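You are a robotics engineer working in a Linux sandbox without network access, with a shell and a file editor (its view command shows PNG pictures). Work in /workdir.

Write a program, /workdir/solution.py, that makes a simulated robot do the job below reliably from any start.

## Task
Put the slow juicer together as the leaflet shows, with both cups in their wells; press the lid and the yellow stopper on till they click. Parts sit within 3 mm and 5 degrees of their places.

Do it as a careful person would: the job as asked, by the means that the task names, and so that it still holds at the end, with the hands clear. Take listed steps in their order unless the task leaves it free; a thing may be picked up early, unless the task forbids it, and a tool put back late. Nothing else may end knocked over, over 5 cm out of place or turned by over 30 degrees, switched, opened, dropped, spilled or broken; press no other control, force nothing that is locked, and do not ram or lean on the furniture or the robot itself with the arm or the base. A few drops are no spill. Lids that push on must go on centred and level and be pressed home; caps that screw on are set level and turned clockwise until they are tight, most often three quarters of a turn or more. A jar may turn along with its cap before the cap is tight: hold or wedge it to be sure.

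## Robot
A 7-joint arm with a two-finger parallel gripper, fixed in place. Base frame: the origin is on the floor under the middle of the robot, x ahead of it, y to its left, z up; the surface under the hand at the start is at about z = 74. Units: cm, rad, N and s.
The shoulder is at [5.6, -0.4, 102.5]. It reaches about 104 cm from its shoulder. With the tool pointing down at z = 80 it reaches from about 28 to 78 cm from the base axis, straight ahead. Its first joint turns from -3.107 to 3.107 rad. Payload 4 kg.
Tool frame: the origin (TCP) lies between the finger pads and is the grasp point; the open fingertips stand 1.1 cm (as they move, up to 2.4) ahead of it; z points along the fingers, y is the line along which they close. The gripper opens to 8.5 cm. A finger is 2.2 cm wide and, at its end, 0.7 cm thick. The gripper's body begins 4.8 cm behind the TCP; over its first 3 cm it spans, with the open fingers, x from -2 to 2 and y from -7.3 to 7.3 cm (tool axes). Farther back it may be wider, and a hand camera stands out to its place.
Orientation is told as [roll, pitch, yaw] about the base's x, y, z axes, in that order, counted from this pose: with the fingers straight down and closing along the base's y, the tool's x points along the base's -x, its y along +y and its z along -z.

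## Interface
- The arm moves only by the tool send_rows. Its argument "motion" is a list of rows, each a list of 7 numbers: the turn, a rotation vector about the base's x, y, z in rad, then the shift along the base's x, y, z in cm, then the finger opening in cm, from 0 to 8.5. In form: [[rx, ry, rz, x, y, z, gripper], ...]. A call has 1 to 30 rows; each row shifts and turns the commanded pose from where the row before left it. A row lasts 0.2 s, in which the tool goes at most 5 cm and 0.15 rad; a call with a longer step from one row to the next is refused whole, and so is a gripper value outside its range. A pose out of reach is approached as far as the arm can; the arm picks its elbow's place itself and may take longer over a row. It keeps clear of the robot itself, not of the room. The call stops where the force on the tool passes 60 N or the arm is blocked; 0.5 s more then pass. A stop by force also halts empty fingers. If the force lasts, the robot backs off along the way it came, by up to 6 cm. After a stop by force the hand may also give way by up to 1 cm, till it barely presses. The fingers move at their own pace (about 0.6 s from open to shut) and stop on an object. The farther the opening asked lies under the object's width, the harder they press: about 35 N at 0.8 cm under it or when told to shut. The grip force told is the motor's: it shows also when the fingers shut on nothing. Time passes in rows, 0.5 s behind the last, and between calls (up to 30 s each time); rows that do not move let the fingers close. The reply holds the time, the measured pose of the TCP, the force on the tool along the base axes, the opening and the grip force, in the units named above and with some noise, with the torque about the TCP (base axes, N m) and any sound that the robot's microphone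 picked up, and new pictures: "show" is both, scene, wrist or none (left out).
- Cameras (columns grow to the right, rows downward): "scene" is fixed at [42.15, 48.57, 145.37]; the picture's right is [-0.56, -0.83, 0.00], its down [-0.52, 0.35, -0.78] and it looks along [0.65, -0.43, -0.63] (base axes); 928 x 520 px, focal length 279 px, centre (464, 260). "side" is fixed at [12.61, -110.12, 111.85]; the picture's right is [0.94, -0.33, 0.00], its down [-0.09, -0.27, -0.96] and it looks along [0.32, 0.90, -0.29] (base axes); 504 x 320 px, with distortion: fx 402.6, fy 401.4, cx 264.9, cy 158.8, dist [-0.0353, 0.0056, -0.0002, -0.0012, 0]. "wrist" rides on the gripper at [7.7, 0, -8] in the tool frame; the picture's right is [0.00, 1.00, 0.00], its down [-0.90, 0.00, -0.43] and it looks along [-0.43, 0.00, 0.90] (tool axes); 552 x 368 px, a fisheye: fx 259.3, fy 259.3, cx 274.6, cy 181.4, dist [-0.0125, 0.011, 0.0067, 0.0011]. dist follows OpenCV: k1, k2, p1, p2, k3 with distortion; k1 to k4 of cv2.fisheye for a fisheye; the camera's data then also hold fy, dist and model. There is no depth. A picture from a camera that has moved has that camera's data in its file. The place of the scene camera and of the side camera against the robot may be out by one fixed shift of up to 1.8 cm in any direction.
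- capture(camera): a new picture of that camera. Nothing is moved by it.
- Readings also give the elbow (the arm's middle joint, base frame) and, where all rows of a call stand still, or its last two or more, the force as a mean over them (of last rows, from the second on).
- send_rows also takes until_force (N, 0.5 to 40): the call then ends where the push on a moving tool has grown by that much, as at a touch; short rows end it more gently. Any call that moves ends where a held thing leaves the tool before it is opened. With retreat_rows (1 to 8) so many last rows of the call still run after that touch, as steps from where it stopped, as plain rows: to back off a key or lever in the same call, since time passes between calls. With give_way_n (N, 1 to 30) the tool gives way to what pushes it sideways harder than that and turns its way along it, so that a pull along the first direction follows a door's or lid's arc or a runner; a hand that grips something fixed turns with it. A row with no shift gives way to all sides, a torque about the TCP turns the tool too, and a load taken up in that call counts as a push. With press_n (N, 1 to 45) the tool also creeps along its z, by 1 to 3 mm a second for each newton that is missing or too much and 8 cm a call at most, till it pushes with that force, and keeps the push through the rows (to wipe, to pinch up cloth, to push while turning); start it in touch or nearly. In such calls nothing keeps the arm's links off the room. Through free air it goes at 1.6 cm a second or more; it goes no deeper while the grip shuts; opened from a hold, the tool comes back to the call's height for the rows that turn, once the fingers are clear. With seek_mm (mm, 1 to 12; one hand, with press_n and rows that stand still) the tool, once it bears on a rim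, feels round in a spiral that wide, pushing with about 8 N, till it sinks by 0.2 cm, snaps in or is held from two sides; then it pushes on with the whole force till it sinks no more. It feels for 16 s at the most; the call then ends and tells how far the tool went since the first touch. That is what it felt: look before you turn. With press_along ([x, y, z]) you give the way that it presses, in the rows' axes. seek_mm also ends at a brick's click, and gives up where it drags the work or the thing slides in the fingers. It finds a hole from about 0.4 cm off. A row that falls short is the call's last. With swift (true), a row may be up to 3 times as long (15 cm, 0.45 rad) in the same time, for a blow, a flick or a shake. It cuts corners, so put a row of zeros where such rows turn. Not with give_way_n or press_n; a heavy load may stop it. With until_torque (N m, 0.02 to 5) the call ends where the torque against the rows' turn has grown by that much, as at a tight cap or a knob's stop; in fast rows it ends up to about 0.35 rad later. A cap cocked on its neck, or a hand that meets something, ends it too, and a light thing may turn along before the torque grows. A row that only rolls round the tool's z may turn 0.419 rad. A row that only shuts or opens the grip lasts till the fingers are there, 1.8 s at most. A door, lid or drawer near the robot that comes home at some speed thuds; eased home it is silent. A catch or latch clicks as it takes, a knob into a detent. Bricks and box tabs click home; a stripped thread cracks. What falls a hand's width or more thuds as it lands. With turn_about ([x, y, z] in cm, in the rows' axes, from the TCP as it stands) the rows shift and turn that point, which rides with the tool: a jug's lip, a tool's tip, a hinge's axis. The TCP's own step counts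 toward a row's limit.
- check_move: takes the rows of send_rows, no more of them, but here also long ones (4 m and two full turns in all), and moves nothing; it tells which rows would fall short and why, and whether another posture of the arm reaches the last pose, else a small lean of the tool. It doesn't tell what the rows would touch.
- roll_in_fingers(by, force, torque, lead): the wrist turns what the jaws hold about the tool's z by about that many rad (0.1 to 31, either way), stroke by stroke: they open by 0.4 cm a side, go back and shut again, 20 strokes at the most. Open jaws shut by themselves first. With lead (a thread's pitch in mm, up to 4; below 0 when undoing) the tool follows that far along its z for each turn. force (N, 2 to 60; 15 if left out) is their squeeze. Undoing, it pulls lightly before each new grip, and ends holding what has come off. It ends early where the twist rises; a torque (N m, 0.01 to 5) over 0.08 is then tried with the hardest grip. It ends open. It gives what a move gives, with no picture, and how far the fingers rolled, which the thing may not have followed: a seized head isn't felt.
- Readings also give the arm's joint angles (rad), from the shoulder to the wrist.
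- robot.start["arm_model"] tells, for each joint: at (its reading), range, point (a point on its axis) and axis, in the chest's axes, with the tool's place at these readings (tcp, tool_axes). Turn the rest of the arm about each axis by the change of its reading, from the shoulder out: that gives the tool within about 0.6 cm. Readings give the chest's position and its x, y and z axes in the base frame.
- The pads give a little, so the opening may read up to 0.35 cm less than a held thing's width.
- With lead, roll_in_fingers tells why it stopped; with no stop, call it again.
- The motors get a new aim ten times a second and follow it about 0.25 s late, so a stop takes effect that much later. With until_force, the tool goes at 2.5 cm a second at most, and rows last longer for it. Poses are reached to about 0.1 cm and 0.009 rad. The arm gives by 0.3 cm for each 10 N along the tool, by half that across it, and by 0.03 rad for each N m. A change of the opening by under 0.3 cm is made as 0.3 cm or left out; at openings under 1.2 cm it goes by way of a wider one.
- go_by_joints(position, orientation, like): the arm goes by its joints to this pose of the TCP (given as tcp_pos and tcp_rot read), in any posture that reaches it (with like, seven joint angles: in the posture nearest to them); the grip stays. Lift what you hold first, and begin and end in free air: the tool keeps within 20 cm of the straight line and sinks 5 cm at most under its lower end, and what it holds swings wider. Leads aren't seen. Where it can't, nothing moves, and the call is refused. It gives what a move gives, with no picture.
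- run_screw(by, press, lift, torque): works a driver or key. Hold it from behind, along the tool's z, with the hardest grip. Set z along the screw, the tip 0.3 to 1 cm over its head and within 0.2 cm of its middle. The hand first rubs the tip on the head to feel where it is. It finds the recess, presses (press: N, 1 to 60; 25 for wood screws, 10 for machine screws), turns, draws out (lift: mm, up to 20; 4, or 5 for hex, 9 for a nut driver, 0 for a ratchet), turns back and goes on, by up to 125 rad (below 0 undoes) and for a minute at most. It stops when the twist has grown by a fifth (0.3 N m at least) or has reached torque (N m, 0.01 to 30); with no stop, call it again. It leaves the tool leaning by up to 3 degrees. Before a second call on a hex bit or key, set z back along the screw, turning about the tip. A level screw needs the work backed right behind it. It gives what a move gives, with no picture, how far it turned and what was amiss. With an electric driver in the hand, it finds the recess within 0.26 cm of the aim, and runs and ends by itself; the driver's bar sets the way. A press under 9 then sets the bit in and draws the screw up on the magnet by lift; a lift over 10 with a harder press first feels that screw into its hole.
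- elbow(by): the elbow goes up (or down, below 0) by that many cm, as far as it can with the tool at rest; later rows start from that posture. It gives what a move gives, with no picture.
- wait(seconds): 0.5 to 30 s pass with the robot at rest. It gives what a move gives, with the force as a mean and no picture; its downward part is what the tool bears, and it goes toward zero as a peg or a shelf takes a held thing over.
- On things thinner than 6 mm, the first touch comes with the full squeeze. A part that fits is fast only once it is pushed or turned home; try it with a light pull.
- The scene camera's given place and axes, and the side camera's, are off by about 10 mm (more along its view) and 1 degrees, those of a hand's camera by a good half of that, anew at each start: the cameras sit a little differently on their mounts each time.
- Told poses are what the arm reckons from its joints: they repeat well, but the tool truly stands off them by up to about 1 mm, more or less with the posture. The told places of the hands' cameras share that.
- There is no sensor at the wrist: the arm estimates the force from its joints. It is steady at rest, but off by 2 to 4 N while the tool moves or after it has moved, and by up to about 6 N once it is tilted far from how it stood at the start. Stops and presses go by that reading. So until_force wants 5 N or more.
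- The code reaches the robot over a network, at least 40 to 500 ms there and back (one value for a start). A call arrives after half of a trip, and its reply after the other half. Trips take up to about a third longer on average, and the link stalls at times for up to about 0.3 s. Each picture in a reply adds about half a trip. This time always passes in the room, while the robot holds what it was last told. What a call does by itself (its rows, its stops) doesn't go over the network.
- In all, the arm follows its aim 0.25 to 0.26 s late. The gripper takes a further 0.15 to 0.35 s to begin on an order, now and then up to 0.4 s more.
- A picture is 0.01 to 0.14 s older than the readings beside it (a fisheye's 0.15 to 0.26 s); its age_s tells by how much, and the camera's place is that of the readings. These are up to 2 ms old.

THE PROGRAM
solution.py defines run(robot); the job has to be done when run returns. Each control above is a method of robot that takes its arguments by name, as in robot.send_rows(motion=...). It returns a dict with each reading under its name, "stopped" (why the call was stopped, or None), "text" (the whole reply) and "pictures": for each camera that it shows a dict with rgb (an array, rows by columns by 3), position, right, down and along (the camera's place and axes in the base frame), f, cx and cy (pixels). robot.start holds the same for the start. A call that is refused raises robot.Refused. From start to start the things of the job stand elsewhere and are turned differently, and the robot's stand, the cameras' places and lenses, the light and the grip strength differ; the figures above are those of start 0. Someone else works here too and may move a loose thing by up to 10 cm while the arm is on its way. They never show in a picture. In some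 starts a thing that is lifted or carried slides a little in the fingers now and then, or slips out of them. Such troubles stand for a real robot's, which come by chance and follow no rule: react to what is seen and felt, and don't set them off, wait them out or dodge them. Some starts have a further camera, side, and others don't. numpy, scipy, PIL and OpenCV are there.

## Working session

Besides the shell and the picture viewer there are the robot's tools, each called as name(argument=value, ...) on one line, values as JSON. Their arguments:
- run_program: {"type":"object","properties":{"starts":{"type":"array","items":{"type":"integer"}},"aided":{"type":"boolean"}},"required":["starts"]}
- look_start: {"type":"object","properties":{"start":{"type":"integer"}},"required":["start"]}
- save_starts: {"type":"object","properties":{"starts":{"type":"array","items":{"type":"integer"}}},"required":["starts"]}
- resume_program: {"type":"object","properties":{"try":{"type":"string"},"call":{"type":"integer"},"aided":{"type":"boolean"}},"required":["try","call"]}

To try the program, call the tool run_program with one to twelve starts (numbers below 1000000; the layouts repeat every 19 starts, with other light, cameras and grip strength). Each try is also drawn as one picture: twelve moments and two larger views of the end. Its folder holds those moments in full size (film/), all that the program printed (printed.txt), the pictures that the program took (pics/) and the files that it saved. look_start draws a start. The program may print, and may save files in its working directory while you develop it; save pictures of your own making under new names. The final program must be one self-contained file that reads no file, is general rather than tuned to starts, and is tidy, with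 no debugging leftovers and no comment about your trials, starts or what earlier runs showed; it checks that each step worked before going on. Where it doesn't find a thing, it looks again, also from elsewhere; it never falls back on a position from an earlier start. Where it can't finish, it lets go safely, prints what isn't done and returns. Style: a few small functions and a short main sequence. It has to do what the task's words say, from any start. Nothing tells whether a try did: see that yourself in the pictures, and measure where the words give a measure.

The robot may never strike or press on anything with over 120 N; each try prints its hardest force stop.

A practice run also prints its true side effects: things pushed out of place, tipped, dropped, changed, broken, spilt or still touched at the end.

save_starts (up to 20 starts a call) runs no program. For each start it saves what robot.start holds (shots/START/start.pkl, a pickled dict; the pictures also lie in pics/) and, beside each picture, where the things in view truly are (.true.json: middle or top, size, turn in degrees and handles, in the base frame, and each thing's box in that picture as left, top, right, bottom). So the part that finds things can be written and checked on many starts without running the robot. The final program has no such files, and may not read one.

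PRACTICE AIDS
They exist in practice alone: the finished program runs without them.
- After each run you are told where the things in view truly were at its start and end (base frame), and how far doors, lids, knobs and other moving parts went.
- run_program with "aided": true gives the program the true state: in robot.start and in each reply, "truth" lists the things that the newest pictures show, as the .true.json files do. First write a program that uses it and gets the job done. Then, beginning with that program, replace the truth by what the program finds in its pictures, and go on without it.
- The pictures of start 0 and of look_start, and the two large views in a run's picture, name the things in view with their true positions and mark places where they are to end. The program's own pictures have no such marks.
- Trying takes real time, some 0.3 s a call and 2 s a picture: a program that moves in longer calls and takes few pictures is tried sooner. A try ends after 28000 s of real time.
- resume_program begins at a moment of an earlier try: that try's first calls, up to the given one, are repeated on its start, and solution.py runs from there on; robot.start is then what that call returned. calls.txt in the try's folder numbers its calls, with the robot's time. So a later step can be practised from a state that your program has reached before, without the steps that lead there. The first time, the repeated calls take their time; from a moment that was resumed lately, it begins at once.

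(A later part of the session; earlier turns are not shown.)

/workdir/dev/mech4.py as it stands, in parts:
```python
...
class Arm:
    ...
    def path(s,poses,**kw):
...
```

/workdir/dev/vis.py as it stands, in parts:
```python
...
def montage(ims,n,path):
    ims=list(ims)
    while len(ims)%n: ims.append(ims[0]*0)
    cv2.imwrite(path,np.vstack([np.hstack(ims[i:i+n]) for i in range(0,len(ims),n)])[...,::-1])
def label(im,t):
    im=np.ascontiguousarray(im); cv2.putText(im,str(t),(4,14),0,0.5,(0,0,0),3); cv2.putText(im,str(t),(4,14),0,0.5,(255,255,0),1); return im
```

run_program(starts=[29,30,31,32,33,34,35,36,37], aided=true)

```text
start 29: the program ran to its end; ended at 40 s after 23 calls; force stops 0; side effects: none; picture: runs/010_start29/film.png
truly, at the start (base frame, cm): juicer motor middle [40.4, 28.6, 80.9], turned -137.0 degrees; juice cup middle [58.0, -6.3, 78.4], turned -49.0 degrees; pulp cup middle [8.9, 65.4, 78.0], turned -57.0 degrees; juicer bowl middle [24.9, 58.3, 77.4], turned -45.0 degrees; seal ring middle [51.8, 14.1, 74.9], turned -49.0 degrees; wiper frame middle [22.3, 42.5, 77.3], turned -45.0 degrees; strainer middle [62.1, 20.0, 77.8], turned 117.0 degrees; auger middle [57.6, 7.2, 78.1], turned -49.0 degrees; hopper middle [13.4, 53.5, 76.2], turned -45.0 degrees; pusher middle [50.5, 2.4, 78.5], turned -49.0 degrees; juicer lid middle [70.8, 8.7, 78.3], turned -49.0 degrees; spout stopper middle [45.3, 8.5, 75.4], turned -49.0 degrees; blue draining tray middle [60.5, 8.4, 74.6], turned -49.0 degrees
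truly, at the end (base frame, cm): juicer motor middle [40.4, 28.6, 80.9], turned -137.0 degrees; juice cup middle [58.0, -6.3, 78.4], turned -49.0 degrees; pulp cup middle [8.9, 65.4, 78.0], turned -57.0 degrees; juicer bowl middle [24.9, 58.3, 77.4], turned -45.0 degrees; seal ring middle [51.8, 14.1, 74.9], turned -49.0 degrees; wiper frame middle [22.3, 42.5, 77.3], turned -45.0 degrees; strainer middle [62.1, 20.0, 77.8], turned 117.0 degrees; auger middle [57.6, 7.2, 78.1], turned -49.0 degrees; hopper middle [13.4, 53.5, 76.2], turned -45.0 degrees; pusher middle [50.5, 2.4, 78.5], turned -49.0 degrees; juicer lid middle [70.8, 8.7, 78.3], turned -49.0 degrees; spout stopper middle [45.3, 8.5, 75.4], turned -49.0 degrees; teal draining tray middle [20.1, 50.3, 74.6], turned -45.0 degrees; juicer leaflet middle [61.8, 53.1, 87.3], turned -48.0 degrees; blue draining tray middle [60.5, 8.4, 74.6], turned -49.0 degrees
26.6 27.7 [21.42, 6.7, 141.09] [21.4, 6.59, 141.11] [ 0.4  0.4 -0.3  1.6  0.1  1.2  1.6] [ 0.01  0.03 -0.02] None
37.8 39.8 [4.3, 31.01, 130.9] [12.09, 26.59, 134.5] [ 1.4  0.7  0.3  1.3  0.3  1.4 -2.2] [ 0.06 -0.   -0.02] None

start 30: the program ran to its end; ended at 42 s after 23 calls; force stops 0; side effects: none; picture: runs/010_start30/film.png
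truly, at the start (base frame, cm): juicer motor middle [46.8, -17.0, 80.9], turned -17.0 degrees; juice cup middle [32.5, -53.2, 78.4], turned -93.0 degrees; pulp cup middle [32.9, 25.2, 78.4], turned -86.0 degrees; juicer bowl middle [53.8, 19.3, 77.4], turned -86.0 degrees; seal ring middle [41.9, -34.1, 74.9], turned -93.0 degrees; wiper frame middle [41.4, 9.2, 77.3], turned -86.0 degrees; strainer middle [54.2, -37.7, 77.8], turned -93.0 degrees; auger middle [41.5, -43.1, 78.1], turned -93.0 degrees; hopper middle [42.0, 23.3, 76.2], turned -86.0 degrees; pusher middle [33.0, -41.7, 78.5], turned -93.0 degrees; juicer lid middle [52.1, -51.1, 78.3], turned -93.0 degrees; spout stopper middle [33.4, -33.7, 75.4], turned -93.0 degrees; teal draining tray middle [45.0, 16.5, 74.6], turned -86.0 degrees
truly, at the end (base frame, cm): juicer motor middle [46.8, -17.0, 80.9], turned -17.0 degrees; juice cup middle [32.5, -53.2, 78.4], turned -93.0 degrees; pulp cup middle [32.9, 25.2, 78.4], turned -86.0 degrees; juicer bowl middle [53.8, 19.3, 77.4], turned -86.0 degrees; seal ring middle [41.9, -34.1, 74.9], turned -93.0 degrees; wiper frame middle [41.4, 9.2, 77.3], turned -86.0 degrees; strainer middle [54.2, -37.7, 77.8], turned -93.0 degrees; auger middle [41.5, -43.1, 78.1], turned -93.0 degrees; hopper middle [42.0, 23.3, 76.2], turned -86.0 degrees; pusher middle [33.0, -41.7, 78.5], turned -93.0 degrees; juicer lid middle [52.1, -51.1, 78.3], turned -93.0 degrees; spout stopper middle [33.4, -33.7, 75.4], turned -93.0 degrees; juicer leaflet middle [74.8, -18.1, 87.3], turned -90.0 degrees; teal draining tray middle [45.0, 16.5, 74.6], turned -86.0 degrees; blue draining tray middle [44.4, -44.2, 74.6], turned -93.0 degrees
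27.5 28.4 [21.41, -4.09, 141.4] [21.3, -4.01, 141.49] [-0.2  0.4  0.3  1.6 -0.1  1.2  1.8] [-0.   -0.   -0.04] None
38.0 41.6 [34.79, 24.9, 120.5] [32.4, 3.21, 135.09] [ 0.1  0.7  0.   1.3  0.4  1.5 -2.3] [ 0.02  0.04 -0.  ] None

start 31: the program ran to its end; ended at 38 s after 23 calls; force stops 0; side effects: none; picture: runs/010_start31/film.png
truly, at the start (base frame, cm): juicer motor middle [53.5, 37.7, 80.9], turned 22.0 degrees; juice cup middle [74.9, -7.3, 78.4], turned -46.0 degrees; pulp cup middle [15.9, 52.4, 78.4], turned -45.0 degrees; juicer bowl middle [35.5, 61.8, 77.4], turned -45.0 degrees; seal ring middle [67.5, 12.6, 74.9], turned -46.0 degrees; wiper frame middle [30.4, 43.7, 77.3], turned -81.0 degrees; strainer middle [80.8, 20.9, 77.8], turned -127.0 degrees; auger middle [73.7, 6.1, 78.1], turned -46.0 degrees; hopper middle [24.0, 57.0, 76.2], turned -45.0 degrees; pusher middle [66.9, 0.9, 78.5], turned -46.0 degrees; juicer lid middle [86.8, 8.4, 78.3], turned -46.0 degrees; spout stopper middle [61.4, 6.7, 75.4], turned -46.0 degrees; teal draining tray middle [30.7, 53.8, 74.6], turned -45.0 degrees
truly, at the end (base frame, cm): juicer motor middle [53.5, 37.7, 80.9], turned 22.0 degrees; juice cup middle [74.9, -7.3, 78.4], turned -46.0 degrees; pulp cup middle [15.9, 52.4, 78.4], turned -45.0 degrees; juicer bowl middle [35.5, 61.8, 77.4], turned -45.0 degrees; seal ring middle [67.5, 12.6, 74.9], turned -46.0 degrees; wiper frame middle [30.4, 43.7, 77.3], turned -81.0 degrees; strainer middle [80.8, 20.9, 77.8], turned -127.0 degrees; auger middle [73.7, 6.1, 78.1], turned -46.0 degrees; hopper middle [24.0, 57.0, 76.2], turned -45.0 degrees; pusher middle [66.9, 0.9, 78.5], turned -46.0 degrees; juicer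 lid middle [86.8, 8.4, 78.3], turned -46.0 degrees; spout stopper middle [61.4, 6.7, 75.4], turned -46.0 degrees; teal draining tray middle [30.7, 53.8, 74.6], turned -45.0 degrees; juicer leaflet middle [78.0, 51.0, 87.3], turned -43.0 degrees
23.9 25.8 [36.5, 11.19, 129.21] [33.09, 13.91, 131.49] [ 0.5  0.8 -0.4  0.9  0.3  1.5  1.6] [-0.01  0.01 -0.04] None
36.8 37.9 [18.71, 34.71, 122.61] [19.49, 34.2, 122.92] [ 1.2  1.1  0.5  0.6  0.1  1.7 -1.9] [0.04 0.07 0.05] None

start 32: the program ran to its end; ended at 41 s after 23 calls; force stops 0; side effects: none; picture: runs/010_start32/film.png
truly, at the start (base frame, cm): juicer motor middle [44.5, -22.9, 80.9], turned -147.0 degrees; juice cup middle [36.0, -65.8, 78.4], turned -82.0 degrees; pulp cup middle [30.2, 25.6, 78.0], turned -80.0 degrees; juicer bowl middle [53.8, 8.6, 77.4], turned -90.0 degrees; seal ring middle [41.8, -45.4, 74.9], turned -82.0 degrees; wiper frame middle [40.8, -0.7, 77.3], turned -90.0 degrees; strainer middle [54.6, -46.7, 77.8], turned -82.0 degrees; auger middle [43.0, -54.3, 78.1], turned -82.0 degrees; hopper middle [42.3, 13.3, 76.2], turned -90.0 degrees; pusher middle [34.5, -54.4, 78.5], turned -82.0 degrees; juicer lid middle [54.9, -60.2, 78.3], turned -82.0 degrees; spout stopper middle [33.4, -46.5, 75.4], turned -82.0 degrees; teal draining tray middle [44.8, 6.3, 74.6], turned -90.0 degrees
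truly, at the end (base frame, cm): juicer motor middle [44.5, -22.9, 80.9], turned -147.0 degrees; juice cup middle [36.0, -65.8, 78.4], turned -82.0 degrees; pulp cup middle [30.2, 25.6, 78.0], turned -80.0 degrees; juicer bowl middle [53.8, 8.6, 77.4], turned -90.0 degrees; seal ring middle [41.8, -45.4, 74.9], turned -82.0 degrees; wiper frame middle [40.8, -0.7, 77.3], turned -90.0 degrees; strainer middle [54.6, -46.7, 77.8], turned -82.0 degrees; auger middle [43.0, -54.3, 78.1], turned -82.0 degrees; hopper middle [42.3, 13.3, 76.2], turned -90.0 degrees; pusher middle [34.5, -54.4, 78.5], turned -82.0 degrees; juicer lid middle [54.9, -60.2, 78.3], turned -82.0 degrees; spout stopper middle [33.4, -46.5, 75.4], turned -82.0 degrees; juicer leaflet middle [75.9, -23.4, 87.3], turned -90.0 degrees; teal draining tray middle [44.8, 6.3, 74.6], turned -90.0 degrees; cream feast tray middle [54.8, -9.2, 54.1], turned -90.0 degrees
27.2 28.2 [21.41, -5.69, 141.19] [21.49, -5.67, 141.2] [-0.3  0.4  0.4  1.6 -0.2  1.2  1.9] [-0.04  0.02  0.  ] None
37.5 40.9 [38.69, 20.5, 119.19] [33.01, 1.0, 134.8] [ 0.1  0.7  0.2  1.3  0.4  1.4 -2.3] [-0.03 -0.02  0.01] None

start 33: the program ran to its end; ended at 49 s after 23 calls; force stops 0; side effects: none; picture: runs/010_start33/film.png
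truly, at the start (base frame, cm): juicer motor middle [58.3, 13.8, 80.9], turned 45.0 degrees; juice cup middle [74.9, -16.6, 78.4], turned -51.0 degrees; pulp cup middle [19.7, 39.7, 78.4], turned -36.0 degrees; juicer bowl middle [37.6, 52.0, 77.4], turned -36.0 degrees; seal ring middle [69.1, 3.9, 74.9], turned -51.0 degrees; wiper frame middle [37.4, 36.0, 77.3], turned -36.0 degrees; strainer middle [80.7, 9.4, 77.8], turned -51.0 degrees; auger middle [74.8, -3.1, 78.1], turned -51.0 degrees; hopper middle [27.0, 45.5, 76.2], turned -36.0 degrees; pusher middle [67.6, -7.7, 78.5], turned -51.0 degrees; juicer lid middle [88.1, -2.0, 78.3], turned -51.0 degrees; spout stopper middle [62.6, -1.5, 75.4], turned -51.0 degrees; teal draining tray middle [34.1, 43.4, 74.6], turned -36.0 degrees
truly, at the end (base frame, cm): juicer motor middle [58.3, 13.8, 80.9], turned 45.0 degrees; juice cup middle [74.9, -16.6, 78.4], turned -51.0 degrees; pulp cup middle [19.7, 39.7, 78.4], turned -36.0 degrees; juicer bowl middle [37.6, 52.0, 77.4], turned -36.0 degrees; seal ring middle [69.1, 3.9, 74.9], turned -51.0 degrees; wiper frame middle [37.4, 36.0, 77.3], turned -36.0 degrees; strainer middle [80.7, 9.4, 77.8], turned -51.0 degrees; auger middle [74.8, -3.1, 78.1], turned -51.0 degrees; hopper middle [27.0, 45.5, 76.2], turned -36.0 degrees; pusher middle [67.6, -7.7, 78.5], turned -51.0 degrees; juicer lid middle [88.1, -2.0, 78.3], turned -51.0 degrees; spout stopper middle [62.6, -1.5, 75.4], turned -51.0 degrees; juicer leaflet middle [78.3, 42.0, 87.3], turned -45.0 degrees; teal draining tray middle [34.1, 43.4, 74.6], turned -36.0 degrees; blue draining tray middle [77.8, -2.0, 74.6], turned -51.0 degrees
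31.4 33.8 [31.8, -2.22, 135.6] [29.41, 5.0, 137.08] [ 0.2  0.6  0.   1.2 -0.   1.3  1.7] [-0.05  0.02 -0.01] None
45.8 48.4 [24.5, 32.1, 122.5] [28.49, 24.81, 127.9] [ 0.8  0.9  0.4  0.9  0.2  1.6 -2. ] [ 0.03  0.01 -0.  ] None

start 34: the program ran to its end; ended at 39 s after 23 calls; force stops 0; side effects: none; picture: runs/010_start34/film.png
truly, at the start (base frame, cm): juicer motor middle [53.1, 28.5, 80.9], turned 62.0 degrees; juice cup middle [70.1, -9.3, 78.4], turned -46.0 degrees; pulp cup middle [10.7, 60.1, 78.0], turned -82.0 degrees; juicer bowl middle [31.9, 58.3, 77.4], turned -45.0 degrees; seal ring middle [62.6, 10.6, 74.9], turned -46.0 degrees; wiper frame middle [29.3, 42.5, 77.3], turned -45.0 degrees; strainer middle [71.4, 15.7, 77.8], turned -158.0 degrees; auger middle [68.9, 4.1, 78.1], turned -46.0 degrees; hopper middle [20.5, 53.5, 76.2], turned -45.0 degrees; pusher middle [62.1, -1.1, 78.5], turned -46.0 degrees; juicer lid middle [82.0, 6.4, 78.3], turned -46.0 degrees; spout stopper middle [56.5, 4.6, 75.4], turned -46.0 degrees
truly, at the end (base frame, cm): juicer motor middle [53.1, 28.5, 80.9], turned 62.0 degrees; juice cup middle [70.1, -9.3, 78.4], turned -46.0 degrees; pulp cup middle [10.7, 60.1, 78.0], turned -82.0 degrees; juicer bowl middle [31.9, 58.3, 77.4], turned -45.0 degrees; seal ring middle [62.6, 10.6, 74.9], turned -46.0 degrees; wiper frame middle [29.3, 42.5, 77.3], turned -45.0 degrees; strainer middle [71.4, 15.7, 77.8], turned -158.0 degrees; auger middle [68.9, 4.1, 78.1], turned -46.0 degrees; hopper middle [20.5, 53.5, 76.2], turned -45.0 degrees; pusher middle [62.1, -1.1, 78.5], turned -46.0 degrees; juicer lid middle [82.0, 6.4, 78.3], turned -46.0 degrees; spout stopper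 middle [56.5, 4.6, 75.4], turned -46.0 degrees; juicer leaflet middle [70.2, 51.8, 87.3], turned -49.0 degrees; teal draining tray middle [27.2, 50.3, 74.6], turned -45.0 degrees
26.1 27.6 [33.3, 4.31, 134.19] [30.5, 7.6, 135.79] [ 0.3  0.7 -0.4  1.2  0.2  1.4  1.6] [-0.    0.01 -0.01] None
37.3 38.9 [18.89, 32.49, 125.89] [21.72, 30.2, 127.29] [ 1.1  0.9  0.4  0.9  0.2  1.6 -2. ] [ 0.01  0.01 -0.06] None

start 35: the program ran to its end; ended at 41 s after 23 calls; force stops 0; side effects: none; picture: runs/010_start35/film.png
truly, at the start (base frame, cm): juicer motor middle [42.5, 29.3, 80.9], turned 52.0 degrees; juice cup middle [67.4, -13.1, 78.4], turned -51.0 degrees; pulp cup middle [8.5, 43.8, 78.4], turned 113.0 degrees; juicer bowl middle [26.9, 54.4, 77.4], turned -48.0 degrees; seal ring middle [61.8, 7.5, 74.9], turned -51.0 degrees; wiper frame middle [22.8, 36.7, 77.3], turned 46.0 degrees; strainer middle [73.5, 12.9, 77.8], turned -51.0 degrees; auger middle [67.5, 0.5, 78.1], turned -51.0 degrees; hopper middle [15.2, 50.3, 76.2], turned -48.0 degrees; pusher middle [60.2, -4.1, 78.5], turned -51.0 degrees; juicer lid middle [80.7, 1.5, 78.3], turned -51.0 degrees; spout stopper middle [55.2, 2.2, 75.4], turned -51.0 degrees
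truly, at the end (base frame, cm): juicer motor middle [42.5, 29.3, 80.9], turned 52.0 degrees; juice cup middle [67.4, -13.1, 78.4], turned -51.0 degrees; pulp cup middle [8.5, 43.8, 78.4], turned 113.0 degrees; juicer bowl middle [26.9, 54.4, 77.4], turned -48.0 degrees; seal ring middle [61.8, 7.5, 74.9], turned -51.0 degrees; wiper frame middle [22.8, 36.7, 77.3], turned 46.0 degrees; strainer middle [73.5, 12.9, 77.8], turned -51.0 degrees; auger middle [67.5, 0.5, 78.1], turned -51.0 degrees; hopper middle [15.2, 50.3, 76.2], turned -48.0 degrees; pusher middle [60.2, -4.1, 78.5], turned -51.0 degrees; juicer lid middle [80.7, 1.5, 78.3], turned -51.0 degrees; spout stopper middle [55.2, 2.2, 75.4], turned -51.0 degrees; teal draining tray middle [21.8, 46.7, 74.6], turned -48.0 degrees; juicer leaflet middle [64.9, 48.5, 87.3], turned -45.0 degrees
26.6 27.7 [23.41, 7.0, 140.23] [23.29, 7.02, 140.2] [ 0.4  0.5 -0.3  1.5  0.2  1.2  1.6] [-0.03  0.02  0.04] None
38.2 40.6 [6.39, 31.69, 130.11] [15.7, 26.5, 133.69] [ 1.2  0.7  0.1  1.3  0.4  1.5 -2.2] [ 0.02  0.04 -0.02] None

start 36: the program ran to its end; ended at 43 s after 23 calls; force stops 0; side effects: none; picture: runs/010_start36/film.png
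truly, at the start (base frame, cm): juicer motor middle [56.6, 29.4, 80.9], turned -92.0 degrees; juice cup middle [73.1, -13.1, 78.4], turned -41.0 degrees; pulp cup middle [15.6, 42.2, 78.4], turned 8.0 degrees; juicer bowl middle [34.8, 54.7, 77.4], turned -45.0 degrees; seal ring middle [64.1, 6.1, 74.9], turned -41.0 degrees; wiper frame middle [32.1, 38.9, 77.3], turned -45.0 degrees; strainer middle [75.1, 14.8, 77.8], turned 133.0 degrees; auger middle [70.9, 0.2, 78.1], turned -41.0 degrees; hopper middle [23.3, 49.9, 76.2], turned -45.0 degrees; pusher middle [64.5, -5.5, 78.5], turned -41.0 degrees; juicer lid middle [83.8, 3.5, 78.3], turned -41.0 degrees; spout stopper middle [58.5, -0.3, 75.4], turned -41.0 degrees
truly, at the end (base frame, cm): juicer motor middle [56.6, 29.4, 80.9], turned -92.0 degrees; juice cup middle [73.1, -13.1, 78.4], turned -41.0 degrees; pulp cup middle [15.6, 42.2, 78.4], turned 8.0 degrees; juicer bowl middle [34.8, 54.7, 77.4], turned -45.0 degrees; seal ring middle [64.1, 6.1, 74.9], turned -41.0 degrees; wiper frame middle [32.1, 38.9, 77.3], turned -45.0 degrees; strainer middle [75.1, 14.8, 77.8], turned 133.0 degrees; auger middle [70.9, 0.2, 78.1], turned -41.0 degrees; hopper middle [23.3, 49.9, 76.2], turned -45.0 degrees; pusher middle [64.5, -5.5, 78.5], turned -41.0 degrees; juicer lid middle [83.8, 3.5, 78.3], turned -41.0 degrees; spout stopper middle [58.5, -0.3, 75.4], turned -41.0 degrees; juicer leaflet middle [74.2, 47.4, 87.3], turned -45.0 degrees; teal draining tray middle [30.0, 46.7, 74.6], turned -45.0 degrees
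27.1 28.8 [35.29, 6.09, 132.0] [32.89, 9.2, 133.6] [ 0.3  0.7 -0.3  1.   0.2  1.4  1.6] [-0.02  0.05 -0.01] None
40.3 42.2 [23.11, 33.11, 121.99] [26.31, 30.21, 123.6] [ 1.   1.   0.2  0.6  0.3  1.7 -2. ] [-0.05  0.08 -0.11] None

start 37: the program ran to its end; ended at 40 s after 23 calls; force stops 0; side effects: none; picture: runs/010_start37/film.png
truly, at the start (base frame, cm): juicer motor middle [40.5, 25.4, 80.9], turned 51.0 degrees; juice cup middle [62.4, -8.4, 78.4], turned -51.0 degrees; pulp cup middle [2.8, 51.6, 78.0], turned -152.0 degrees; juicer bowl middle [29.3, 55.8, 77.4], turned -40.0 degrees; seal ring middle [56.6, 12.1, 74.9], turned -51.0 degrees; wiper frame middle [28.2, 39.9, 77.3], turned -40.0 degrees; strainer middle [68.3, 20.7, 77.8], turned 98.0 degrees; auger middle [62.3, 5.1, 78.1], turned -51.0 degrees; hopper middle [18.4, 50.0, 76.2], turned -40.0 degrees; pusher middle [55.1, 0.5, 78.5], turned -51.0 degrees; juicer lid middle [75.6, 6.3, 78.3], turned -51.0 degrees; spout stopper middle [50.0, 6.7, 75.4], turned -51.0 degrees; blue draining tray middle [65.2, 6.3, 74.6], turned -51.0 degrees
truly, at the end (base frame, cm): juicer motor middle [40.5, 25.4, 80.9], turned 51.0 degrees; juice cup middle [62.4, -8.4, 78.4], turned -51.0 degrees; pulp cup middle [2.8, 51.6, 78.0], turned -152.0 degrees; juicer bowl middle [29.3, 55.8, 77.4], turned -40.0 degrees; seal ring middle [56.6, 12.1, 74.9], turned -51.0 degrees; wiper frame middle [28.2, 39.9, 77.3], turned -40.0 degrees; strainer middle [68.3, 20.7, 77.8], turned 98.0 degrees; auger middle [62.3, 5.1, 78.1], turned -51.0 degrees; hopper middle [18.4, 50.0, 76.2], turned -40.0 degrees; pusher middle [55.1, 0.5, 78.5], turned -51.0 degrees; juicer lid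 middle [75.6, 6.3, 78.3], turned -51.0 degrees; spout stopper middle [50.0, 6.7, 75.4], turned -51.0 degrees; teal draining tray middle [25.4, 47.5, 74.6], turned -40.0 degrees; juicer leaflet middle [68.9, 46.8, 87.3], turned -48.0 degrees
26.3 27.4 [19.4, 6.0, 141.9] [19.3, 6.0, 141.89] [ 0.5  0.4 -0.2  1.6  0.1  1.2  1.7] [0.01 0.01 0.02] None
37.6 39.6 [2.89, 31.42, 130.31] [10.39, 26.49, 134.91] [ 1.4  0.7  0.5  1.4  0.2  1.4 -2.1] [-0.03 -0.03 -0.04] None
```

```bash
cd /workdir; cat > dev/data.py <<'E'
import pickle,glob,numpy as np
NAMES={'juicer motor':'motor','juice cup':'juice cup','pulp cup':'pulp cup','juicer bowl':'bowl','seal ring':'seal','wiper frame':'wiper','strainer':'strainer','auger':'auger','hopper':'hopper','pusher':'pusher','juicer lid':'lid','spout stopper':'stopper'}
def load(s): return pickle.load(open(glob.glob(f'/workdir/runs/0[01][90]_start{s}/shots.pkl')[0],'rb'))
def tru(things):
    o={}
    for t in things:
        if t['name'] in NAMES:
            n=NAMES[t['name']]; a=np.radians(t.get('yaw',0)); c=np.array(t['centre'][:2])
            if n=='bowl': c=c-.2*np.array([np.cos(a),np.sin(a)])
            o[n]=np.array([*c,t['foot_top_z'][0],a])
    return o
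def alltru(S):
    o={}
    for s in S[::-1]: o.update(tru(s['truth']))
    return o
E
python3 - <<'E'
import sys; sys.path.insert(0,'/workdir/dev')
from data import *; from vis import *
ims=[]
for s in range(19,38):
    S=load(s); m=alltru(S)['motor']; k=1 if m[1]<0 else 2
    ims.append(cv2.resize(label(S[k]['pic']['rgb'].copy(),s),None,fx=.75,fy=.75,interpolation=cv2.INTER_AREA))
montage(ims,4,'/tmp/a.png')
montage([label(x['pic']['rgb'].copy(),x['tag']) for x in load(21)],3,'/tmp/b.png')
print([tru(x['truth']).get('motor') for x in load(21)])
E
```

```text
[array([58.4       , 24.7       , 74.        , -2.26892803]), array([58.4       , 24.7       , 74.        , -2.26892803]), array([58.4       , 24.7       , 74.        , -2.26892803]), array([58.4       , 24.7       , 74.        , -2.26892803]), array([58.4       , 24.7       , 74.        , -2.26892803]), array([58.4       , 24.7       , 74.        , -2.26892803]), array([58.4       , 24.7       , 74.        , -2.26892803]), array([49.1       , 24.3       , 74.        , -2.42600766]), array([49.1       , 24.3       , 74.        , -2.42600766]), array([49.1       , 24.3       , 74.        , -2.42600766])]
```

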